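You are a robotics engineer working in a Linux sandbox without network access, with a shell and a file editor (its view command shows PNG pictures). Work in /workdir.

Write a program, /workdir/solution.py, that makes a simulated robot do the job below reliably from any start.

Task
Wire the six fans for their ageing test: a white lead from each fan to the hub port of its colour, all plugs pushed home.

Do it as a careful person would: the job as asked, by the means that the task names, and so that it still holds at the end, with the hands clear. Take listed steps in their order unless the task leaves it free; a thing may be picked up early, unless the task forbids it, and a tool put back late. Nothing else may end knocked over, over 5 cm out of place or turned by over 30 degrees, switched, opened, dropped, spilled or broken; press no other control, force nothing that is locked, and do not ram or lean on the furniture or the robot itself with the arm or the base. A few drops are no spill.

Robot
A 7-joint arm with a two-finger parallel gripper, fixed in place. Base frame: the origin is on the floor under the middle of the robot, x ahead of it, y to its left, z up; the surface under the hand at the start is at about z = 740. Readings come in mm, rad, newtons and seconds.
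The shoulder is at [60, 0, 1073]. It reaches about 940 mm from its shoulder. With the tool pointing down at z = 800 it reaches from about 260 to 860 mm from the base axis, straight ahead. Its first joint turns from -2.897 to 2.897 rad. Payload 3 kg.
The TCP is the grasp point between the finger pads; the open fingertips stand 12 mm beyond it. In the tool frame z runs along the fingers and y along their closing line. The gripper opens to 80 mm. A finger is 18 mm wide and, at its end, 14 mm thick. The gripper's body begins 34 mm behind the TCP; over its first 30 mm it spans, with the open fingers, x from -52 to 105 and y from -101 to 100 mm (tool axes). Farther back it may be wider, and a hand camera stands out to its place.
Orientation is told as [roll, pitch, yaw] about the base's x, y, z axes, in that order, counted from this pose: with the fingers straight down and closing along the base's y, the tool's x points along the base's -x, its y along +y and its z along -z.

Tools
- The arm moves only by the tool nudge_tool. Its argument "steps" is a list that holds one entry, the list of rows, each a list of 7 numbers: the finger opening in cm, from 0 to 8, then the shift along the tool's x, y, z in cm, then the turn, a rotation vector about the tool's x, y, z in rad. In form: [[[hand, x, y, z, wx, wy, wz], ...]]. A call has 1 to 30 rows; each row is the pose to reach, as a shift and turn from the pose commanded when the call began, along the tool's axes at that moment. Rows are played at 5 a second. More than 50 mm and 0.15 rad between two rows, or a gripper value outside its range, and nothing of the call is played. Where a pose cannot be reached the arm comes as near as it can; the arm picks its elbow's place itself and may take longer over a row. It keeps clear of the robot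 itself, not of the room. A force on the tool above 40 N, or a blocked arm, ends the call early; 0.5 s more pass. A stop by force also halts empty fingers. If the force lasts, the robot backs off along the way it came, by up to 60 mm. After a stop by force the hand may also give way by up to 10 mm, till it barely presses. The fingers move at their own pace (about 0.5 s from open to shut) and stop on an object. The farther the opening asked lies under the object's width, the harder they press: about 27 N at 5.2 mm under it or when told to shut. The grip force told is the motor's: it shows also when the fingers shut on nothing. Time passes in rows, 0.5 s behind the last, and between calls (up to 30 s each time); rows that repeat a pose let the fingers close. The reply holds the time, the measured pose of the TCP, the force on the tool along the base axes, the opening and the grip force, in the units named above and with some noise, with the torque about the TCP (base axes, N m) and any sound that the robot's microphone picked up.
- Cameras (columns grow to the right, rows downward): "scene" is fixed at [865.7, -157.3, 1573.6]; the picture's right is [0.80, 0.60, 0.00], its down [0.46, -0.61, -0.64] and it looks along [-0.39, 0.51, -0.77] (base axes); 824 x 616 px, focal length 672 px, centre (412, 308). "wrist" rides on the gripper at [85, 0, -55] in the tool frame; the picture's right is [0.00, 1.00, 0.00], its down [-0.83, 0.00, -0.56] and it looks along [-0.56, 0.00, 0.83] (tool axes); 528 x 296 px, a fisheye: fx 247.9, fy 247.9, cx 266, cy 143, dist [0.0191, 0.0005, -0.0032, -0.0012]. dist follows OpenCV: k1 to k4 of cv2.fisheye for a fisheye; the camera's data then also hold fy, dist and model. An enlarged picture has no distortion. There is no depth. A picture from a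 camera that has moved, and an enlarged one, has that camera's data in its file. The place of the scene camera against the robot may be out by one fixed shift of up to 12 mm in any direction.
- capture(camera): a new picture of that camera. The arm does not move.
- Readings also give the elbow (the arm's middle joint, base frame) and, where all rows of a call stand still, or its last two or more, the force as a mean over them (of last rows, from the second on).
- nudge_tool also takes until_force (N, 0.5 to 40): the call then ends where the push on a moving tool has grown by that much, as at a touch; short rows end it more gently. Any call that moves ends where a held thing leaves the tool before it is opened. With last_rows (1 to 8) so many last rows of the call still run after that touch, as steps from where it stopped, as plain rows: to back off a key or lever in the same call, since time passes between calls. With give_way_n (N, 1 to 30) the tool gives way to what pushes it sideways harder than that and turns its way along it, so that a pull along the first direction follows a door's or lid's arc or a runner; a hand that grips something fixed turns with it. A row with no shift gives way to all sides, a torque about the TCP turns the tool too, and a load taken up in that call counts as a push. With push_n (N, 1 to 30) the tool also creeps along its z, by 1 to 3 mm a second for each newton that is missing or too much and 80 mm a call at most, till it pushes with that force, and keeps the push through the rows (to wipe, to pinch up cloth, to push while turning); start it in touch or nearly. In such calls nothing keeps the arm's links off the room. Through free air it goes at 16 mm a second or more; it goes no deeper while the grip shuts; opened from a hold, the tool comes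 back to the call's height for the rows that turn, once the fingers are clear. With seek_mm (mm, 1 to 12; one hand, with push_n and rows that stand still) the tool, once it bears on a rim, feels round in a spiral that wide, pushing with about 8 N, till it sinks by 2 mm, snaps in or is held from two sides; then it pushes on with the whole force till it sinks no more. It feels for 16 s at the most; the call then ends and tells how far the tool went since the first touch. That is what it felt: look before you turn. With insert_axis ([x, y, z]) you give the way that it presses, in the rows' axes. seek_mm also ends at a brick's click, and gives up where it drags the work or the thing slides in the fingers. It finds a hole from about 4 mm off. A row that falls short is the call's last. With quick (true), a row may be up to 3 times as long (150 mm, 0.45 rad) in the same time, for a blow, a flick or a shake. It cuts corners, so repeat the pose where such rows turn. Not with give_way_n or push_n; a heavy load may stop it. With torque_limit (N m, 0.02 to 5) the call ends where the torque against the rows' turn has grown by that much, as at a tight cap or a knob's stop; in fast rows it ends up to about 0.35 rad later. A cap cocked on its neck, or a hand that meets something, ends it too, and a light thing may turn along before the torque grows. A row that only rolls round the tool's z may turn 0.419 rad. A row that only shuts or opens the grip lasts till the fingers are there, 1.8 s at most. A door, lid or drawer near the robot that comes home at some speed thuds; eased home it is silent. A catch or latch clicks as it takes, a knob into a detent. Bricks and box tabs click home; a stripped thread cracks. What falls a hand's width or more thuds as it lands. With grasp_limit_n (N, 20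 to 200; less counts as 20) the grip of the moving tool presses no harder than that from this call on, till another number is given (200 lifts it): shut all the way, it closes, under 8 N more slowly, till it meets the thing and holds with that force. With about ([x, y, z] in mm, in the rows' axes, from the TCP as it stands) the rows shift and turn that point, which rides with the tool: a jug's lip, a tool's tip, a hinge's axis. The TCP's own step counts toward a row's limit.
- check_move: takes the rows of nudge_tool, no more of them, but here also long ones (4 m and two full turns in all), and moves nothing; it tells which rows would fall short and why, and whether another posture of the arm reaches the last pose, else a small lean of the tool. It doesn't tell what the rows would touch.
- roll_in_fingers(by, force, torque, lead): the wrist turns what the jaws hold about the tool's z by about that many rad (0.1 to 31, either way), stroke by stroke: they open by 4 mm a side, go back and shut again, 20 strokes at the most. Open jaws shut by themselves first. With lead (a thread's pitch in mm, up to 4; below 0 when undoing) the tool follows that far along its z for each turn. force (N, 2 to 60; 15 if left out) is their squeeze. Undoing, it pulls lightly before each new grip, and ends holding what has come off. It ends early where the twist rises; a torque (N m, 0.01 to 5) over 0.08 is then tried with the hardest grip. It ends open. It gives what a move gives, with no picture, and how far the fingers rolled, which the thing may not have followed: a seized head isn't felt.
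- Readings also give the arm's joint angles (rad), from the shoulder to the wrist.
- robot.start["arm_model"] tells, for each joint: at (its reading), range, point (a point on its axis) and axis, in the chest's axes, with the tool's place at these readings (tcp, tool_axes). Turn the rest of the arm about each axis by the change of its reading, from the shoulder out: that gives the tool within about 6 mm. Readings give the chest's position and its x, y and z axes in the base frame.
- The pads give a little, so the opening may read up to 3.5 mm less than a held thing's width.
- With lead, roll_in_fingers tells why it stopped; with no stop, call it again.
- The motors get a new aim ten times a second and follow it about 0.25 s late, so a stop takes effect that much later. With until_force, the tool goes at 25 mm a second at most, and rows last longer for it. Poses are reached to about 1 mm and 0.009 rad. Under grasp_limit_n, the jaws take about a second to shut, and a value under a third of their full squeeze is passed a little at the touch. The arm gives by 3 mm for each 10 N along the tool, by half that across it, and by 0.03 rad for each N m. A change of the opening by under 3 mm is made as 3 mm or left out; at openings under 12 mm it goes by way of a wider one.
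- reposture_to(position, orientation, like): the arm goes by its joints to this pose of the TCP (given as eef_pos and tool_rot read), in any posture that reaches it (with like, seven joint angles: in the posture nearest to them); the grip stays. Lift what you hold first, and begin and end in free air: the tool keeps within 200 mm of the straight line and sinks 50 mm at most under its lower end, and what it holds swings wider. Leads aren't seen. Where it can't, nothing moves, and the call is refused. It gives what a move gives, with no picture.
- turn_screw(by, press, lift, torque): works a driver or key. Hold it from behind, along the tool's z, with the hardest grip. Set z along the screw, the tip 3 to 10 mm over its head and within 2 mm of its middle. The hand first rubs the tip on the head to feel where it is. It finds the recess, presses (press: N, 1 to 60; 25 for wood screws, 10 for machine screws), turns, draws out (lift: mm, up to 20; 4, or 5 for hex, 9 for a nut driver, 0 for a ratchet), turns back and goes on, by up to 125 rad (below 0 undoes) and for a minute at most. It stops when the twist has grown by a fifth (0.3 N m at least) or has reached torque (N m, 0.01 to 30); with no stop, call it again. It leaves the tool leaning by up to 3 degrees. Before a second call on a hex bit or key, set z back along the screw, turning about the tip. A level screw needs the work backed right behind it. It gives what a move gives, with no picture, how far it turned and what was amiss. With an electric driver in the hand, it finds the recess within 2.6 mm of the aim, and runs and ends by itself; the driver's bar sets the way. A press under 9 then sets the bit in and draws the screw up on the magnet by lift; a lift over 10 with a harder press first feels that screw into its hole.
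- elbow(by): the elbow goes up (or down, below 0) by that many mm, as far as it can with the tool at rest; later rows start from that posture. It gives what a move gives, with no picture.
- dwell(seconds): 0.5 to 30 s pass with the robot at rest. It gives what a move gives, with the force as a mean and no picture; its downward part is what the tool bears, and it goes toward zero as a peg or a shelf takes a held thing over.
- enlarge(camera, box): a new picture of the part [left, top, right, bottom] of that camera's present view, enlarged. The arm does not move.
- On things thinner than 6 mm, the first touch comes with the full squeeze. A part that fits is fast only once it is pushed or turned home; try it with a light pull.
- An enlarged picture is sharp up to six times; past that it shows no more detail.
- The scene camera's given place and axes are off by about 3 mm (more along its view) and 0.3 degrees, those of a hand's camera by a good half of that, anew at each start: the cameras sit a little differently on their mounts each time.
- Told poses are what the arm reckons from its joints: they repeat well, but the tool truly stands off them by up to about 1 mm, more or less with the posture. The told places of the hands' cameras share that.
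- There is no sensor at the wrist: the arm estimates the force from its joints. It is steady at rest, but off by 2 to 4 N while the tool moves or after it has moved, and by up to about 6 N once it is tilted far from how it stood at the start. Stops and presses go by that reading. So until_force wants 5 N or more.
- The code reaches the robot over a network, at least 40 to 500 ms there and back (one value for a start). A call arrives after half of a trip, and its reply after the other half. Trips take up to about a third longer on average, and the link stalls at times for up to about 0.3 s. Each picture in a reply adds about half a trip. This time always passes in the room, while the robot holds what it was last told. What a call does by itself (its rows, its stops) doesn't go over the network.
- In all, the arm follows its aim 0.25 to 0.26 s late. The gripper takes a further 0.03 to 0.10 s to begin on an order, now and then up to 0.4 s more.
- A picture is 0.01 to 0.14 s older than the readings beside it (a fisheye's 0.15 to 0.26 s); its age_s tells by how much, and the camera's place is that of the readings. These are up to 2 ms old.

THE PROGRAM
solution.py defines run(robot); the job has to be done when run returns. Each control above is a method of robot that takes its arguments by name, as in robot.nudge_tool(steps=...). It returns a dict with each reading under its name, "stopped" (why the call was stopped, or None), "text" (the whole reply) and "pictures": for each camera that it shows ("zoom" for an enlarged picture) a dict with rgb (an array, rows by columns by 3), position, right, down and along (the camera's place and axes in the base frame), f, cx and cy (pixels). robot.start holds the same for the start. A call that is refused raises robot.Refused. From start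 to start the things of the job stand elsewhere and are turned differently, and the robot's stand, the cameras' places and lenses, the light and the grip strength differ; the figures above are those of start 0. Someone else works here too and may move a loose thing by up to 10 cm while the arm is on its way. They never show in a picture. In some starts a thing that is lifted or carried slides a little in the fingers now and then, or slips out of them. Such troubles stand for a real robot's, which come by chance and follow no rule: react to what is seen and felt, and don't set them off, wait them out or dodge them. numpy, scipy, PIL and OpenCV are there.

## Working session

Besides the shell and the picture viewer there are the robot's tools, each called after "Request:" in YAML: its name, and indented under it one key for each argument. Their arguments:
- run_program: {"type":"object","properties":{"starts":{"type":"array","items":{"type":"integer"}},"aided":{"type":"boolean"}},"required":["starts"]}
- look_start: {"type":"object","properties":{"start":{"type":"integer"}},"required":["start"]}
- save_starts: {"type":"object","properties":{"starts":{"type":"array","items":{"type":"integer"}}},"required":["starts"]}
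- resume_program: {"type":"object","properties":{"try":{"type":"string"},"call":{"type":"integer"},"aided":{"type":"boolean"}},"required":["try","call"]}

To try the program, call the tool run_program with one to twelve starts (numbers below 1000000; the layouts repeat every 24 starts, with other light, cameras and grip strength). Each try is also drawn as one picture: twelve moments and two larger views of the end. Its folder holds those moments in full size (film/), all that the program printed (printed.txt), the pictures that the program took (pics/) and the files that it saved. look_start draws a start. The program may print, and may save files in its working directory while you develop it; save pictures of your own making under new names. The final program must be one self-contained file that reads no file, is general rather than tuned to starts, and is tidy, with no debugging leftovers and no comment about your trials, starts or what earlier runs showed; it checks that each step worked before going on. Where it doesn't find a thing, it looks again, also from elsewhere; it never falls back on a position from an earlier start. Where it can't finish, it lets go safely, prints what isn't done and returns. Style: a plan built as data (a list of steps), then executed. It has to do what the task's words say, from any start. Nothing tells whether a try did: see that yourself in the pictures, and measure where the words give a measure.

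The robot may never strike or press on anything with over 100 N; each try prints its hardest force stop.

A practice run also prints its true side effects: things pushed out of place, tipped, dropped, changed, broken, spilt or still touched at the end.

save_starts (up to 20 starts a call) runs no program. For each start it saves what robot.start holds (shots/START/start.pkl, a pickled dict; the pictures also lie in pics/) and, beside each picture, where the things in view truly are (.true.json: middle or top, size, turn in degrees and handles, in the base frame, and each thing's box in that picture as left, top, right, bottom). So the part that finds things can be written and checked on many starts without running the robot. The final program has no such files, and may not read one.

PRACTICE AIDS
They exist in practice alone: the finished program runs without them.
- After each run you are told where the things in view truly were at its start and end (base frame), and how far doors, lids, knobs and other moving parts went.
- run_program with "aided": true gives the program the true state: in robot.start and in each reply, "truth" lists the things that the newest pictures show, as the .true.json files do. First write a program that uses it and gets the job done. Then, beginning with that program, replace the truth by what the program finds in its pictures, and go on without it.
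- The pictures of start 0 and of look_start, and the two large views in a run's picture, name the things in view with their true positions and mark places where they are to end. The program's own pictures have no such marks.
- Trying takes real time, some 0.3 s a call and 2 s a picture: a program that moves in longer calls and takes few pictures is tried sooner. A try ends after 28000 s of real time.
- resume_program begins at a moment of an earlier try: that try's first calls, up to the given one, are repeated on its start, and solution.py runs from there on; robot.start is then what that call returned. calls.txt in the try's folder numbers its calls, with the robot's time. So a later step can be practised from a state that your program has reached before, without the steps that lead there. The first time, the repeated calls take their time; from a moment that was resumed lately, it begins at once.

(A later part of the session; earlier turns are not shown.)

```bash
cd /workdir && cat src/i_plan.py src/z_debug.py
```

```text
# ---------------------------------------------------------------- the plan

# A step is a method of the Worker followed by its arguments.
PREPARATION = [(Worker.survey,), (Worker.feel_table,)]
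FIRST_STEPS = [(Worker.let_go,), (Worker.survey,)]
LAST_STEPS = [(Worker.inspect,), (Worker.stand_back,)]

Job = namedtuple("Job", "lead circuit first")


def hanging_cable(rig, first, second):
    """About where the cable will run between two plugs that are at these places and face the rig."""
    back, share = -rig.R[:, 0], np.linspace(0, 1, 60)[:, None]
    blend = np.array([1, 5, 10, 10, 5, 1]) * share ** np.arange(6) * (1 - share) ** np.arange(5, -1, -1)
    across = first + np.outer([0, 0, 0.3, 0.7, 1, 1], second - first)
    for depth in range(0, 400, 10):
        cable = blend @ (across + np.outer([0, 90, depth, depth, 90, 0], back))
        if norm(np.diff(cable, axis=0)).sum() > CABLE_LENGTH + 40:
            break
    cable = resampled(cable, 100)
    sag = np.interp(range(100), (7, 15, 37), (1, 0.85, 0))
    cable[:, 2] = rig.p[2] + CABLE_RADIUS + sag * (first - rig.p)[2] + sag[::-1] * (second - rig.p)[2]
    return cable


def course_of(rig, circuit):
    return hanging_cable(rig, circuit[FLAT].pose.p, circuit[ROUND].pose.p)


def first_stretch(rig, job):
    """How the cable will come out of the job's first socket while its second plug is still on the table."""
    return hanging_cable(rig, job.circuit[job.first].pose.p, job.lead.plugs[OTHER_END[job.first]].pose.p)[:40]


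def hindrance(cable, *plugs):
    """How much a cable that runs like this is in the way of taking these plugs."""
    return sum(np.clip(1.6 - norm((cable - plug.pose.p)[:, :2]).min() / 28, 0, 1) for plug in plugs)


def overhang(rig, cable, *plugs):
    """How much the parts of a cable that stand out from the sockets keep the hand from these plugs."""
    high = cable[cable[:, 2] > rig.p[2] + 20]
    return sum(np.clip((np.interp(rig.inverse(plug.pose.p)[0], (-60, -30), (42, 65))
                        - norm((high - plug.pose.p)[:, :2]).min()) / 20, 0, 1) for plug in plugs if not plug.socket)


def dragging(crossings, circuit):
    """How far a lead would drag these places, where it passes beneath another, when it is wired into the circuit."""
    return sum(sureness * max(sum(norm(place - socket.pose.p) for socket in circuit.values()) - CABLE_LENGTH, 0)
               for place, sureness in crossings)


def effort(rig, job):
    """What it takes to do this job, apart from the other leads."""
    second = job.lead.plugs[OTHER_END[job.first]]
    (plug, other_plug), (socket, other_socket) = ([part[kind].pose.p for kind in (job.first, second.kind)]
                                                  for part in (job.lead.plugs, job.circuit))
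    sides = np.array([plug - other_plug, socket - other_plug, socket - other_socket]) @ rig.R[:, 1] > 0
    travel = (norm(socket - plug) ** 2 + norm(other_socket - other_plug) ** 2) / 100 ** 2
    spread = max(norm(socket - other_plug) - 380, 0) / 20
    cable = first_stretch(rig, job)
    return travel + spread + np.diff(sides) @ [10, 5] + 8 * hindrance(cable, second) + 15 * overhang(rig, cable, second)


def share_out(bench, leads, circuits):
    """The jobs for these leads and circuits, in the order in which the leads hook and cover each other least."""
    rig, indices = bench.rig.pose, range(len(leads))
    courses = [course_of(rig, circuit) for circuit in circuits]
    beneath = {(one, other): underpasses(bench.top, leads[one].path, leads[other].path)
               for one, other in itertools.permutations(indices, 2)}
    jobs, costs, haste = {}, {}, {}
    for (one, lead), (place, circuit) in itertools.product(enumerate(leads), enumerate(circuits)):
        jobs[one, place] = job = min((Job(lead, circuit, first) for first in circuit), key=lambda job: effort(rig, job))
        pinned = any(cdist(lead.path, other.path).min() < 5 for other in bench.leads if not other.loose)
        costs[one, place] = effort(rig, job) * (1 + pinned)
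        for other in set(indices) - {one}:
            under, over = (sum(sureness for _, sureness in beneath[pair]) for pair in ((one, other), (other, one)))
            drag, plugs = dragging(beneath[one, other], circuit) / 5, leads[other].plugs.values()
            costs[one, place] += min(over, 1) * drag
            haste[one, place, other] = (25 * under + drag + 10 * hindrance(leads[other].path, *lead.plugs.values())
                                        + 8 * hindrance(courses[place], *plugs) + 10 * overhang(rig, courses[place], *plugs)
                                        + 3 * (cdist(courses[place][:, :2], leads[other].path[:, :2]).min() < 10))

    @functools.lru_cache(maxsize=None)
    def best(loose, unwired):
        choices = []
        for one, place in itertools.product(loose, unwired):
            cost, order = best(loose - {one}, unwired - {place})
            cost += costs[one, place] + sum(haste[one, place, other] for other in loose - {one})
            choices.append((cost, [(one, place)] + order))
        return min(choices, default=(0.0, []))

    return [jobs[choice] for choice in best(frozenset(indices), frozenset(range(len(circuits))))[1]]


def steps_for(bench, jobs):
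    """The steps for the first of these jobs: make way for its cable, then put in its plugs."""
    rig, (lead, circuit, first), steps = bench.rig.pose, jobs[0], []
    courses = [course_of(rig, job.circuit) for job in jobs]
    waiting = [(plug, courses[:index]) for index, job in enumerate(jobs) if index for plug in job.lead.plugs.values()]
    own = [(lead.plugs[OTHER_END[first]], [first_stretch(rig, jobs[0])])] if lead.loose else []
    for plug, coming in waiting + own:
        if overhang(rig, coming[0], plug) > 0.5:
            steps += [(Worker.make_way, plug, coming), (Worker.let_go,), (Worker.survey,)]
    looks = (Worker.survey,), (Worker.review, [plug for plug, _ in waiting])
    for kind, look in zip((first, OTHER_END[first]), looks):
        socket = circuit[kind]
        if socket not in bench.home:
            steps += [(Worker.take, circuit, lead.plugs[kind]), (Worker.carry, socket), (Worker.push_home, socket),
                      (Worker.let_go,), (Worker.check_seat, socket), look]
    return steps


def make_plan(bench):
    """The steps that are still to do: undo what is crossed over, finish what is begun, wire the rest."""
    rig, jobs = bench.rig, []
    circuit_of = {socket: circuit for circuit in rig.circuits for socket in circuit.values()}
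    for lead in bench.leads:
        sockets = [plug.socket for plug in lead.plugs.values() if plug.socket]
        if sockets and circuit_of[sockets[0]] is circuit_of[sockets[-1]]:
            circuit, other = circuit_of[sockets[0]], OTHER_END[sockets[0].kind]
            if circuit[other] in sockets or circuit[other] not in bench.seated:
                jobs += [Job(lead, circuit, sockets[0].kind)] * (not bench.home.issuperset(circuit.values()))
                continue
        if sockets and lead.certainty > 2 * SURE and lead.plugs[ROUND].socket:
            return [(Worker.draw_out, lead.plugs[ROUND]), (Worker.let_go,)]
    begun = [plug for job in jobs for plug in job.lead.plugs.values()]
    jobs.sort(key=lambda job: overhang(rig.pose, course_of(rig.pose, job.circuit), *begun)
              - overhang(rig.pose, course_of(rig.pose, job.circuit), *job.lead.plugs.values()))
    unwired = [circuit for circuit in rig.circuits if not set(circuit.values()) & set(bench.seated)]
    jobs += share_out(bench, [lead for lead in bench.leads if lead.loose], unwired)
    return [step for index in range(len(jobs)) for step in steps_for(bench, jobs[index:])][:-1] or LAST_STEPS


def unfinished(bench):
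    """The colours of the fans that are not wired to their port with both plugs home."""
    wired = [{plug.socket for plug in lead.plugs.values()} & bench.home for lead in bench.leads]
    return [circuit[ROUND].colour for circuit in bench.rig.circuits if set(circuit.values()) not in wired]


def carry_out(worker, plan):
    """Do the steps; tells whether all have worked."""
    try:
        for action, *arguments in plan:
            action(worker, *arguments)
    except Trouble as trouble:
        print(f"Planning anew: {trouble}.")
        return False
    return True


def run(robot):
    arm = Arm(robot)
    try:
        bench = Bench(arm, find_rig(arm))
    except Trouble as trouble:
        print(f"Not done: no fan is wired, as {trouble}.")
        return
    arm.table = bench.rig.pose.p[2]
    worker = Worker(arm, bench)
    carry_out(worker, PREPARATION)
    for _ in range(MOST_PLANS):
        if carry_out(worker, FIRST_STEPS):
            plan = make_plan(bench)
            if carry_out(worker, plan) and plan is LAST_STEPS and not unfinished(bench):
                print("All six fans are wired.")
                return
    carry_out(worker, FIRST_STEPS + LAST_STEPS)
    print(f"Not done: these fans are not surely wired: {', '.join(unfinished(bench))}.")


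# ---- development logging
import pickle, time, traceback, re
_run = run; _print = print
REAL_LIMIT = 2400
def run(robot):
    log = open('log.txt', 'w'); t0 = time.time(); S = dict(ctx='rig', n=0, arm=None, bench=None, step=None); events = []; short = []
    def say(*a):
        print('%4d %5.0f' % (time.time() - t0, S['arm'].reply['time_s'] if S['arm'] else 0), *a, file=log, flush=True)
    np.set_printoptions(linewidth=200, suppress=True, precision=1)
    def loc(pose):
        r = S['bench'].rig.pose.inverse @ pose
        return '%s %s' % (r.p.round(1), np.degrees(Rotation.from_matrix(r.R).as_euler('xyz')).round(1))
    calls = [0]
    class Proxy:
        def __getattr__(self, k):
            v = getattr(robot, k)
            if k in ('start', 'Refused'): return v
            def f(**kw):
                calls[0] += 1
                r = v(**kw)
                if r.get('truth'): S['truth'] = r['truth']
                return r
            return f
    def hook(cls, name, before=None, after=None):
        f = getattr(cls, name)
        def g(self, *a, **k):
            if before: before(self, *a, **k)
            try: r = f(self, *a, **k)
            except Trouble as e:
                if not getattr(e, 'told', 0): say('TROUBLE', name, e); e.told = 1
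                raise
            if after: after(self, r, *a, **k)
            return r
        setattr(cls, name, g)
    def ainit(self, r, *a): S['arm'] = self
    hook(Arm, '__init__', after=ainit)
    def binit(self, r, arm, rig):
        S['bench'] = self
        say('rig', rig.pose.p, round(np.degrees(rig.pose.yaw), 2), 'cam', arm.camera_error, 'shoulder', rig.pose.inverse(SHOULDER))
        for c in rig.circuits: say(c[FLAT].colour, rig.pose.inverse(c[FLAT].pose.p), rig.pose.inverse(c[ROUND].pose.p))
        events.append(dict(ev='rig', pose=(rig.pose.p, rig.pose.R), circ=[{k: (s.colour, s.pose.p) for k, s in c.items()} for c in rig.circuits]))
    hook(Bench, '__init__', after=binit)
    def looked(self, v, pts):
        w = S.get('worker'); so = S.get('socket')
        events.append(dict(ev='look', ctx=S['ctx'], n=S['n'], call=calls[0], png=cv2.imencode('.png', v.rgb)[1], position=v.eye.p, right=v.eye.R[:, 0], down=v.eye.R[:, 1], along=v.eye.R[:, 2], f=v.f, cx=v.centre[0], cy=v.centre[1],
                           tool=(self.pose.p, self.pose.R), w=self.width, held=(w.held.p, w.held.R) if w and w.held else None, truth=S.pop('truth', None),
                           socket=(so.kind, so.colour, so.pose.p) if so else None))
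    hook(Arm, 'look', after=looked)
    def played(self, ok, poses, **o):
        r = self.reply; extra = [l for l in r['text'].split('\n') if l.startswith(('heard', 'the tool went', 'stopped'))]
        if S['bench'] and (o or extra or self.opening == 0):
            w = S.get('worker'); R = S['bench'].rig.pose
            what = ('plug ' + loc(self.pose @ w.held)) if w and w.held else 'tcp ' + loc(self.pose @ Pose(R=TOOL_DOWN))
            say('   c%d' % calls[0], ','.join(o)[:11], what, 'miss', (self.pose.p - poses[-1].p) @ R.R, 'F', np.array(r['ft_force']) @ R.R, 'w', self.width, r['grasp_force'], ' | '.join(e.replace('the force on the tool changed by as much as was asked', 'TOUCH').split('; the comm')[0][:90] for e in extra))
    hook(Arm, 'play', after=played)
    def surveyed(self, r, *a):
        top = self.top; im = np.repeat(np.clip(top.white * 200, 0, 255).astype(np.uint8)[..., None], 3, 2)
        cols = [(255, 60, 60), (60, 255, 60), (80, 140, 255), (255, 255, 0), (255, 0, 255), (0, 255, 255)]
        for lead, col in zip(sorted(self.leads, key=lambda l: l.plugs[FLAT].pose.p @ self.rig.pose.R[:, 1]), cols):
            if len(lead.path): cv2.polylines(im, [top.project(lead.path).astype(np.int32)], False, col, 3)
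            for p in lead.plugs.values(): cv2.circle(im, tuple(int(c) for c in top.project(p.pose.p)), 12, col, -1)
        im = cv2.resize(np.ascontiguousarray(np.rot90(im)), None, fx=.5, fy=.5, interpolation=cv2.INTER_AREA)
        cv2.putText(im, str(S['n']), (20, 510), 0, 1.5, (255, 255, 0), 2)
        cv2.imwrite('survey%02d.png' % S['n'], im[..., ::-1])
        say('survey', S['n'], [len(v) for v in self.plugs.values()], 'sure', [round(l.certainty) for l in self.leads], 'len', [4 * len(l.courses[FLAT]) for l in self.leads])
        events.append(dict(ev='survey', n=S['n'], plugs=[(p.kind, p.pose.p, p.pose.R, p.match, bool(p.socket)) for v in self.plugs.values() for p in v]))
    def presurvey(self, *a): S['ctx'] = 'survey'; S['n'] += 1
    hook(Bench, 'survey', presurvey, surveyed)
    for name in [n for n in vars(Worker) if n not in ('__init__', 'survey', 'lead_of', 'lead_in', 'look_at', 'bring', 'at_height', 'shut_on', 'tries_at', 'seat', 'before', 'check_hold') and callable(getattr(Worker, n))]:
        def before(self, *a, name=name, **k):
            S['ctx'] = name; S['worker'] = self
            if name == 'take': S['socket'] = a[0][a[1].kind]
            if time.time() - t0 > REAL_LIMIT: raise TimeoutError
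            so = S.get('socket'); say(name, *((so.kind, so.colour) if name == 'take' else (a[0].kind,) if name in ('make_way', 'draw_out') else ()))
        hook(Worker, name, before)
    hook(Worker, 'shut_on', lambda self, grip, width, **k: say('  grip', loc(grip.tool @ Pose(R=TOOL_DOWN)), 'open %.1f' % grip.opening, 'stretch %.0f' % stretch(grip.tool)))
    def prehold(self): S['held0'] = self.held; S['ctx'] = 'push_home'
    hook(Worker, 'check_hold', prehold, lambda self, r: self.held is S['held0'] or say('SLID', (S['held0'].inverse @ self.held).p[2].round(1), np.degrees(np.arcsin((S['held0'].inverse @ self.held).R[2, 0])).round(1)))
    _shifts = shifts
    hook(Worker, 'feel_table', after=lambda self, r: (say('TABLE', round(self.rig.p[2], 2)), notes.append('T%.1f' % self.rig.p[2])))
    hook(Worker, 'make_way', after=lambda self, r, *a: notes.append('M' if self.held else 'm'))
    def shifts2(bench, top, lead, kind, coming):
        o = sorted(_shifts(bench, top, lead, kind, coming), key=lambda s: s.cost); q = lambda p: bench.rig.pose.inverse(p.p)[:2].round().astype(int)
        say('SHIFTS', len(o), 'plug', q(lead.plugs[kind].pose), *['| %.0f b%d %s' % (s.cost, s.behind, q(s.result)) for s in o[:3]]); return o
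    globals()['shifts'] = shifts2
    def preseat(self, so): S['socket'] = so; S['ctx'] = 'check_seat'
    hook(Bench, 'check_seat', preseat, lambda self, r, so: r or say('NOT HOME', so.kind, so.colour, so in self.seated))
    _plan = make_plan
    def plan2(bench):
        plan = _plan(bench)
        Y = lambda p: p.kind[0] + str(round(bench.rig.pose.inverse(p.pose.p)[1]))
        say('PLAN', *[s[1][FLAT].colour[:3] + ':' + Y(s[2]) if s[0] is Worker.take else 'M:' + Y(s[1]) for s in plan if s[0] in (Worker.take, Worker.make_way)]); return plan
    for L in (PREPARATION, FIRST_STEPS, LAST_STEPS): L[:] = [(getattr(Worker, s[0].__name__),) for s in L]
    globals()['make_plan'] = plan2
    globals()['say'] = say; globals()['loc'] = loc
    notes = []; globals()['print'] = lambda *a, **k: _print(*a, **k) if k else notes.append(' '.join(map(str, a)).replace('Planning anew: ', '').replace('the plug first had to be drawn clear.', 'S').replace('other leads lie differently now.', 'R').replace('the lead is not where it was.', 'W').replace('the fingers have no room at the plug or along its cable.', 'NOROOM'))
    try: _run(Proxy())
    except Exception: print(traceback.format_exc()[-900:]); say(traceback.format_exc())
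    pickle.dump(events, open('data.pkl', 'wb'))
    _print(*[k + ('x%d' % n if n > 1 else '') for k, n in ((k, len(list(g))) for k, g in itertools.groupby(notes))], 'real %.0f s, %d calls' % (time.time() - t0, calls[0]))
```

```bash
cd /workdir && cat src/g_grip.py src/d_plugs.py
```

```text
# ---------------------------------------------------------------- choosing a grip

Grip = namedtuple("Grip", "tool opening held")
Shift = namedtuple("Shift", "cost behind grip end result")

HAND = np.vstack([lattice((-19, 0, 19), np.arange(-100, 101, 10), (-34,)),
                  lattice((-23, 23), np.arange(-100, 101, 20), (-60,)),
                  lattice((-52, -41, -30), (-16, 0, 16), (-44,)),
                  lattice((75, 92, 110), (-15, 0, 15), (-49,))])


def clearance(bench, tool, opening):
    """The gap between the gripper and the nearest part of the rig."""
    finger = np.vstack([lattice((-FINGER_HALF, FINGER_HALF), (0, FINGER_THICK), (FINGER_TIP, -6)),
                        lattice((-10.5, 10.5), (0, 13, 27), (-23,))]) + [0, opening / 2, 0]
    points = (bench.rig.pose.inverse @ tool)(np.vstack([HAND, finger, finger * [1, -1, 1]]))[:, None]
    low, high = bench.obstacles()
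    return norm(points - np.clip(points, low, high)).min()


def clutter_round(top, parts, thickness=1.5):
    """Points on the white things that the top view shows beside these convex parts, if they are that thick."""
    own = np.zeros(top.white.shape, np.uint8)
    for part in parts:
        cv2.fillConvexPoly(own, cv2.convexHull(top.project(part).round().astype(np.int32)), 1)
    beside = cv2.distanceTransform(1 - own, cv2.DIST_L2, 3) * top.scale > 1.0
    disc = cv2.getStructuringElement(cv2.MORPH_ELLIPSE, (int(thickness / top.scale) | 1,) * 2)
    clutter = cv2.morphologyEx(((top.white > 0.5) & beside).astype(np.uint8), cv2.MORPH_OPEN, disc)
    return top.on_table(3 * np.argwhere(clutter[::3, ::3])[:, ::-1])


def fingers_free(points, spot, opening, margin=1.0):
    """Whether the open fingers can come down and shut at this pose with none of the points in their way."""
    x, y, _ = abs(spot.inverse(points)).T
    return not np.any((x < FINGER_HALF + margin) & (y < opening / 2 + FINGER_THICK + margin))


def raised_strands(bench, lead, kind):
    """Points of the other cables where they come out of a socket or climb over this plug."""
    plug, raised = lead.plugs[kind], []
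    for path in bench.strands(lead, kind, 80):
        x, y, _ = abs(plug.pose.inverse(path)).T
        over = ndimage.binary_dilation((x < BODY_HALF) & (y < PLUG_WIDTH[kind] / 2 - 1), iterations=7)
        raised.append(path[over | (path[:, 2] > bench.rig.pose.p[2] + 8)])
    return np.vstack(raised)


def tool_over(spot, tilt, floor):
    """The tool that leans back by tilt, with its axis through the spot and its fingertips down to floor."""
    axes = turn(spot.yaw, -tilt) @ TOOL_DOWN
    height = floor + FINGER_TIP * np.cos(tilt) + FINGER_HALF * abs(np.sin(tilt))
    return Pose(spot.p + axes[:, 2] * (height - spot.p[2]) / axes[2, 2], axes)


def seat_for(socket, held):
    """The pose that a plug held like this has when it is home, rolled if the arm needs it; or None."""
    for roll in (0, 0.08, -0.08, 0.16, -0.16, 0.24, -0.24, 0.3, -0.3) if socket.kind == ROUND else (0,):
        seat = socket.pose @ Pose([-BODY_HALF, 0, 0], turn(roll=roll))
        if stretch(seat @ held.inverse) < ARM_REACH - 6:
            return seat
    return None


def plug_parts(plug):
    return [plug.pose(part) for part in (BODY[plug.kind], TIP[plug.kind], BOOT, CABLE_STUB)]


def plug_grips(bench, top, lead, kind):
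    """The grips that have room on a lying plug and will do for pushing it home, best first."""
    plug, raised = lead.plugs[kind], raised_strands(bench, lead, kind)
    x, y, _ = plug.pose.inverse(np.vstack(bench.strands(lead, kind, 80))).T
    if plug.pose.R[2, 2] < 0.7 or np.any((x > 0) & (x < TIP_END - 2) & (abs(y) < 3)):
        return
    clutter = clutter_round(top, plug_parts(plug))
    options = lattice((0.1, 0.2, 0.3, 0.38), (0, 0.17, -0.17, 0.34, -0.34), (0, 3, -3), (6, 3), (0, 3, -3))
    costs = abs(options - [0, 0, 0, 6, 0]) @ [10, 14, 0.4, 0.3, 0.5]
    for tilt, skew, along, play, aside in options[np.argsort(costs)]:
        opening = PLUG_WIDTH[kind] + 2 * (play + FINGER_HALF * abs(skew))
        spot = Pose(plug.pose([along - 3, 0, 0]), turn(plug.pose.yaw + skew)) @ Pose([0, aside, 0])
        if play - abs(aside) >= 3 and fingers_free(clutter, spot, opening) and fingers_free(raised, spot, opening):
            tool = tool_over(spot, tilt, bench.rig.pose.p[2] + 0.8)
            if within_reach(tool) and clearance(bench, tool, opening) > 3:
                yield Grip(tool, opening, tool.inverse @ spot @ Pose([3 - along, 0, 0]))


def any_grip(bench, spot, opening, height, tilts=(0.0, 0.2, -0.2, 0.38, -0.38)):
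    """A grip at the spot, either way round, with the fingertips at this height over the table; or None."""
    tools = (tool_over(spot @ Pose(R=turn(facing)), tilt, bench.rig.pose.p[2] + height)
             for tilt in tilts for facing in (0, np.pi))
    return next((Grip(tool, opening, tool.inverse @ spot) for tool in tools
                 if within_reach(tool) and clearance(bench, tool, opening) > 4), None)


def straddle(width, skew):
    """The opening that goes over a thing of this width that lies askew between the fingers."""
    return width / np.cos(skew) + 2 * FINGER_HALF * abs(np.tan(skew)) + 6


def plug_holds(bench, top, lead, kind):
    """(cost, grip) for drawing a plug away; the fingertips stay above cables that lie beside it."""
    plug, raised = lead.plugs[kind], raised_strands(bench, lead, kind)
    cables, plugs = (clutter_round(top, plug_parts(plug), thickness) for thickness in (1.5, 9.5))
    near_sockets = raised[raised[:, 2] > bench.rig.pose.p[2] + 22]
    for along, skew in lattice((0, -5, 5, -10, 10), (0, 0.3, -0.3, 0.6, -0.6, 0.85, -0.85)):
        spot = Pose(plug.pose([along, 0, 0]), turn(plug.pose.yaw + skew))
        opening = straddle(PLUG_WIDTH[kind], skew)
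        if fingers_free(plugs, spot, opening) and fingers_free(near_sockets, spot, opening, 3):
            shallow, brushing = not fingers_free(cables, spot, opening), not fingers_free(raised, spot, opening, 3)
            grip = any_grip(bench, spot, opening, 3.6, (0.0, 0.1)) if shallow else any_grip(bench, spot, opening, 0.5)
            if grip:
                yield abs(along) / 10 + 4 * skew ** 2 + 2 * shallow + 8 * brushing, grip


def cable_holds(bench, lead, kind):
    """(cost, grip, how far behind the plug's middle) for drawing a plug away by its cable."""
    course = lead.courses[kind]
    others = np.vstack(bench.strands(lead, kind, 2 * CABLE_LENGTH) + plug_parts(lead.plugs[OTHER_END[kind]]))
    for index in range(3, len(course) - 15, 3):
        cable = Pose(course[index], turn(direction(course[index - 2] - course[index + 2])))
        around = np.vstack([others, course[:max(index - 9, 0)], course[index + 9:]])
        x, _, z = bench.rig.pose.inverse(cable.p)
        for skew in (0, 0.4, -0.4, 0.8, -0.8) if x > 10 - TABLE_DEPTH and z < 10 else ():
            spot, opening = cable @ Pose(R=turn(skew)), straddle(4 * CABLE_RADIUS, skew)
            grip = fingers_free(around, spot, opening, 4) and any_grip(bench, spot, opening, 0.0)
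            if grip:
                yield 1.5 + index / 8 + 2 * abs(skew), grip._replace(held=grip.tool.inverse @ cable), STRIDE * index - BOOT_END
                break


def centred_on_cable(top, grip):
    """The grip, moved sideways onto the cable that the top view shows there; None if there is none."""
    spot = grip.tool @ grip.held
    offsets = np.arange(-8, 8.1, 0.5)
    places = top.project(spot(lattice((-5, 0, 5), offsets, (0,)))).reshape(3, -1, 2) * top.scale
    angles = np.full(places.shape[:2], direction(places[2, 0] - places[0, 0]))
    costs = unlike_cable(top, places, angles).mean(0) + 0.03 * abs(offsets)
    if costs.min() > 1.0:
        return None
    return grip._replace(tool=grip.tool.shifted(offsets[costs.argmin()] * spot.R[:, 1]))


def out_of_bounds(rig, place, margin=0):
    x, y, _ = rig.inverse(place)
    return max(margin - x - TABLE_DEPTH, 0) + max(margin + abs(y) - (SURVEY_HALF_WIDTH - 60), 0)


def awkwardness(rig, strands, pose):
    """How badly a plug would lie at this pose among these strands for being taken up again."""
    askew = wrap(pose.yaw - rig.yaw)
    room = cdist(pose([[-3, -18, 0], [-3, 18, 0], [12, 0, 0]])[:, :2], strands[:, :2]).min(0)
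    crowding = np.interp(room, (0, 12, 22, 45), (13, 10, 3, 0)) * np.interp(strands[:, 2] - rig.p[2], (2, 4, 20), (1, 1.4, 2))
    outside = max(rig.inverse(pose.p)[0] + 60 + 60 * abs(np.sin(askew)), 0) + out_of_bounds(rig, pose.p, 90)
    tool = Pose(pose.p, turn(pose.yaw, -0.2) @ TOOL_DOWN)
    return crowding.max(initial=0) + outside / 6 + 15 * (not within_reach(tool)) + 0.5 * askew ** 2


def shifts(bench, top, lead, kind, coming):
    """For each hold the best way to move it so that the plug lies clear, also of the cables that are coming.

    A plug that is held near by goes with the hand; one that is held far off trails after it.
    """
    rig, plug, other_end = bench.rig.pose, lead.plugs[kind].pose, lead.plugs[OTHER_END[kind]]
    strands = np.vstack(bench.strands(lead, kind, 200) + coming)
    tall = np.vstack([raised_strands(bench, lead, kind)]
                     + [other.pose.p for each in bench.leads for other in each.plugs.values() if other.pose is not plug])
    on_plug = sorted(plug_holds(bench, top, lead, kind), key=lambda hold: hold[0])[:1] if top else []
    for cost, grip, behind in [(*hold, 0) for hold in on_plug] + list(cable_holds(bench, lead, kind)):
        spot, stiff, options = grip.tool @ grip.held, np.exp(-(behind / 130) ** 2), []
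        slack = max(norm(spot.p - other_end.pose.p), 0.75 * (CABLE_LENGTH - behind))
        for swerve, length, twist in lattice(np.radians(range(-150, 181, 30)), (30, 45, 60, 80, 110, 150, 200),
                                             (0, 0.7, -0.7) if behind < 60 else (0,)):
            end = spot @ Pose(turn(swerve) @ [-length, 0, 0], turn(twist))
            carried, pull = end @ spot.inverse @ plug, (end.p - plug.p) * [1, 1, 0]
            trailed = Pose(plug.p + pull * max(1 - behind / (norm(pull) + 1e-6), 0), turn(direction(-pull)))
            result = Pose(stiff * carried.p + (1 - stiff) * trailed.p, (carried if stiff > 0.5 else trailed).R)
            outcome = sum(share * awkwardness(rig, strands, pose) for share, pose in
                          ((0.5, result), (stiff / 2, carried), ((1 - stiff) / 2, trailed)))
            idle = np.interp(norm(result.p - plug.p), (0, 30), (25, 0))
            brushing = np.interp(cdist(np.linspace(spot.p, end.p, 7)[1:, :2], tall[:, :2]).min(), (8, 32), (8, 0))
            strain = (max(norm(end.p - other_end.pose.p) - slack, 0) / (2 if other_end.socket else 20)
                      + min(behind / 8, 20) * max(-np.cos(swerve), 0))
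            options.append(Shift(cost + outcome + idle + brushing + strain + length / 25 + abs(twist)
                                 + out_of_bounds(rig, end.p, 20) / 3, behind, grip, end, result))
        for shift in sorted(options, key=lambda shift: shift.cost):
            tool = shift.end @ grip.held.inverse
            if within_reach(tool) and clearance(bench, tool, grip.opening) > 6:
                yield shift
                break

# ---------------------------------------------------------------- finding the plugs

def rings(*sections):
    """Points on circles round the x axis; a section is (x, radius)."""
    circle = heading(np.arange(16) * np.pi / 8)
    return np.vstack([np.column_stack([np.full(16, x), radius * circle]) for x, radius in sections])


def rounded_box(half, radius):
    corners = lattice(*[(-1, 1)] * 3)[:, None]
    bulge = lattice(*[(0, 1)] * 3)[1:]
    return (corners * (np.subtract(half, radius) + radius * bulge / norm(bulge)[:, None])).reshape(-1, 3)


BOOT_END = -BODY_HALF - BOOT_LENGTH
TIP_END = BODY_HALF + TIP_LENGTH
BOOT = rings((-BODY_HALF, 3.7), (BOOT_END, 2.45))
CABLE_STUB = rings((BOOT_END, 2.6), (BOOT_END - 8, 3.2))
BODY = {FLAT: rounded_box((BODY_HALF, 8.0, 4.5), 1.0),
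        ROUND: rings((-13.2, 5.3), (-12.8, 5.5), (13.2, 5.5), (13.6, 5.3))}
TIP = {FLAT: lattice((BODY_HALF, TIP_END), (-6, 6), (-2.25, 2.25)),
       ROUND: rings((BODY_HALF, 2.75), (TIP_END, 2.75))}

Plug = namedtuple("Plug", "kind pose match socket", defaults=[None])


def outline(view, kind, pose, count=90):
    """Points on the seen outline of a plug's white parts, and their outward normals in the picture."""
    parts = BODY[kind], BOOT, CABLE_STUB
    pixels = [view.project(pose(part)).astype(np.float32) for part in parts]
    hulls = [cv2.convexHull(part, returnPoints=False)[:, 0] for part in pixels]
    sides = [np.roll(part[hull], -1, 0) - part[hull] for part, hull in zip(pixels, hulls)]
    normals = [side[:, ::-1] * [1, -1] / norm(side)[:, None] for side in sides]
    spacing = norm(sides[0]).sum() / count
    points, outward = [], []
    for k in (0, 1):
        run = np.r_[0, np.cumsum(norm(sides[k]))]
        along = np.interp(np.arange(0, run[-1] - 1e-3, spacing), run, np.arange(len(run)))
        side, share = along.astype(int), along[:, None] % 1
        corners = parts[k][hulls[k]]
        edge = corners[side] * (1 - share) + np.roll(corners, -1, 0)[side] * share
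        seen = view.project(pose(edge))
        free = np.ones(len(edge), bool)
        for other in {0, 1, 2} - {k}:
            beyond = seen @ normals[other].T - (pixels[other][hulls[other]] * normals[other]).sum(1)
            free &= beyond.max(1) > 0.5 * spacing
        points.append(edge[free])
        outward.append(normals[k][side][free])
    return np.vstack(points), np.vstack(outward)


def fit_plug(view, white, kind, guess, freedom, searches=(2.5, 1.5, 1.0, 0.7), edge=outline):
    """Move a plug's outline onto the edges of the white; freedom is the guess's spread, as a twist."""
    pose, moved = guess, np.zeros(6)
    stiffness = np.diag(1 / np.square(freedom))
    for search in searches:
        points, outward = edge(view, kind, pose)
        pixels = view.project(pose(points))
        per_mm = view.f / view.eye.inverse(pose.p)[2]
        offsets = np.linspace(-search, search, 41)
        across = pixels[:, None] + outward[:, None] * offsets[:, None] * per_mm
        gap = outward[:, None] * max(0.2 * per_mm, 1.0)
        fall = sample(white, across - gap) - sample(white, across + gap)
        best = (fall * (1 - 0.4 * (offsets / search) ** 2)).argmax(1)
        inside = np.median(sample(white, pixels - outward * per_mm))
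        strength = np.clip(fall[np.arange(len(best)), best] / (0.1 * inside + 1e-6) - 0.5, 0, 1)
        slopes = np.column_stack([((view.project(pose.nudged(0.01 * axis)(points)) - pixels) * outward).sum(1)
                                  for axis in np.eye(6)]) / (0.01 * per_mm)
        twist = np.zeros(6)
        for _ in range(5):
            weight = strength / (1 + ((offsets[best] - slopes @ twist) / (0.25 * search)) ** 2) / 0.4 ** 2
            twist = np.linalg.solve(slopes.T * weight @ slopes + stiffness,
                                    slopes.T * weight @ offsets[best] - stiffness @ moved)
        pose, moved = pose.nudged(twist), moved + twist
    return Plug(kind, pose, np.mean(strength * (abs(offsets[best] - slopes @ twist) < 0.45)))


def whiteness(rgb, valid, scale):
    """0 on the ground and about 1 on narrow white things, but for the table's long light edge."""
    pale = np.where(valid, rgb.min(2), 255).astype(np.uint8)
    kernel = np.ones((int(36 / scale) | 1,) * 2, np.uint8)
    ground = cv2.morphologyEx(cv2.medianBlur(pale, 5), cv2.MORPH_OPEN, kernel)
    if len(pale) * scale > 250:
        line = np.ones((int(220 / scale) | 1, 1), np.uint8)
        widened = cv2.dilate(pale, np.ones((1, 3), np.uint8))
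        ground = np.maximum(ground, cv2.morphologyEx(widened, cv2.MORPH_OPEN, line))
    rise = cv2.subtract(pale, ground) * valid
    peak = cv2.dilate(cv2.medianBlur(rise, 3), np.ones((int(14 / scale) | 1,) * 2, np.uint8))
    peak = cv2.blur(peak.astype(np.float32), (int(8 / scale) | 1,) * 2)
    least = np.maximum(0.6 * ground + 25, 0.6 * np.percentile(peak, 95))
    return np.minimum(rise / np.maximum(peak, least), 1.2)


class TopView(View):
    """Pictures taken from one place, joined into a view straight down on the table."""

    def __init__(self, views, rig, low, high, scale):
        size = tuple(int(extent / scale) for extent in np.subtract(high, low))
        self.plane = rig @ Pose([low[0], high[1], CABLE_RADIUS], np.diag([1.0, -1.0, -1.0]))
        self.eye, self.scale = Pose(views[0].eye.p, self.plane.R), scale
        foot = self.plane.inverse(self.eye.p) / scale
        self.f, self.centre = -foot[2], foot[:2]
        white, total = np.zeros((2, *size[::-1]), np.float32)
        open_table = np.ones(size[::-1], np.uint8)
        for foot, front, half_width in ((4, 0, HUB_HALF_WIDTH), (12, 12, RIG_HALF_WIDTH)):
            block = np.vstack([lattice((foot, 400), (-half_width, half_width), (0,)),
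                               lattice((front, 400), (17 - half_width, half_width - 17), (58,))])
            cv2.fillConvexPoly(open_table, cv2.convexHull(self.project(rig(block)).astype(np.int32)), 0)
        for view in views:
            rgb, covered = view.flatten(self.plane, scale, size)
            if not covered.any():
                continue
            left, top, width, height = cv2.boundingRect(covered.astype(np.uint8))
            part = np.s_[top:top + height, left:left + width]
            margin = cv2.distanceTransform(np.pad(covered[part].astype(np.uint8), 1), cv2.DIST_L1, 3)[1:-1, 1:-1]
            white[part] += margin * whiteness(rgb[part], covered[part] & (open_table[part] > 0), scale)
            total[part] += margin
        self.white = white / np.maximum(total, 1e-3)

    def on_table(self, pixels, height=CABLE_RADIUS):
        flat = self.plane(np.pad(np.atleast_2d(pixels) * self.scale, ((0, 0), (0, 1))))
        drop = self.eye.p[2] - self.plane.p[2]
        return self.eye.p + (flat - self.eye.p) * (1 - (height - CABLE_RADIUS) / drop)


def find_plugs(top, wanted):
    """The plugs that lie on the table at places for which wanted holds."""
    thick = cv2.distanceTransform((top.white > 0.4).astype(np.uint8), cv2.DIST_L2, 5) * top.scale
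    peaks = (thick > 4.0) & (thick >= ndimage.maximum_filter(thick, int(7 / top.scale)))
    soft = cv2.GaussianBlur(np.minimum(top.white, 0.8) / 0.8, (0, 0), 0.5 / top.scale)
    swollen = ndimage.maximum_filter(top.white, int(6 / top.scale))
    shifts = lattice(*[np.arange(-12, 12.1, 1.0)] * 2) / top.scale
    seeds, found = [], []
    for row, column in sorted(np.argwhere(peaks), key=lambda peak: -thick[tuple(peak)]):
        seed = np.array([column, row], float)
        if any(norm(seed - other) * top.scale < 10 for other in seeds) or not wanted(top.on_table(seed)[0]):
            continue
        seeds.append(seed)
        near = shifts[sample(thick, seed + shifts) > 3.6]
        yaws = np.radians(np.arange(0, 360, 6))
        backward = -np.pad(heading(yaws), ((0, 0), (0, 1)))[:, None] * np.arange(4, 30, 2)[:, None]
        yaws = yaws[sample(swollen, top.project(top.on_table(seed) + backward)).min(1) > 0.4]
        for kind, roll, height in ((FLAT, 0.0, 4.5), (ROUND, 0.0, 5.5), (FLAT, np.pi / 2, 8.0)):
            best = 0.3, None
            for yaw in yaws:
                pose = Pose(top.on_table(seed, height)[0], turn(yaw, 0, roll))
                points, outward = outline(top, kind, pose, 40)
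                pixels = top.project(pose(points)) + near[:, None]
                step = outward * 1.1 / top.scale
                score = (sample(soft, pixels - step) - sample(soft, pixels + step)).mean(1)
                if score.max() > best[0]:
                    best = score.max(), Pose(top.on_table(seed + near[score.argmax()], height)[0], pose.R)
            if best[1]:
                freedom = (2, 0.5, 2, 0.03, 0.1, 0.03) if roll else (2, 2, 0.5, 0.03, 0.03, 0.1)
                plug = fit_plug(top, top.white, kind, best[1], freedom)
                found.append(plug._replace(match=plug.match - 0.1 * bool(roll)))
                if plug.match > 0.85:
                    seeds.append(top.project(plug.pose.p))
    plugs = []
    for plug in sorted(found, key=lambda plug: -plug.match):
        if plug.match > 0.5 and all(norm(plug.pose.p - other.pose.p) > 10 for other in plugs):
            plugs.append(plug)
    return plugs


def end_outline(view, kind, pose):
    """The outline of a held plug without its flanks, which lie in the shade of the pads."""
    points, outward = outline(view, kind, pose, 120)
    ends = abs(outward[:, 1]) > 0.5
    return points[ends], outward[ends]


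def refind_plug(view, kind, guess, twists, freedom, edge=outline):
    """A plug that is off the table, searched for at these twists from the guess."""
    white = cv2.GaussianBlur(view.rgb.min(2) / np.sqrt(view.rgb.max(2).astype(np.float32) + 1), (0, 0), 1.0)
    step = 0.6 * view.f / view.eye.inverse(guess.p)[2]

    def contrast(pose):
        points, outward = edge(view, kind, pose)
        pixels = view.project(pose(points))
        return np.clip(sample(white, pixels - step * outward) - sample(white, pixels + step * outward), -1, 1.5).mean()

    best = max((guess.nudged(twist) for twist in twists), key=contrast)
    return fit_plug(view, white ** 2, kind, best, freedom, (1.5, 1.0, 0.7, 0.7), edge)
```

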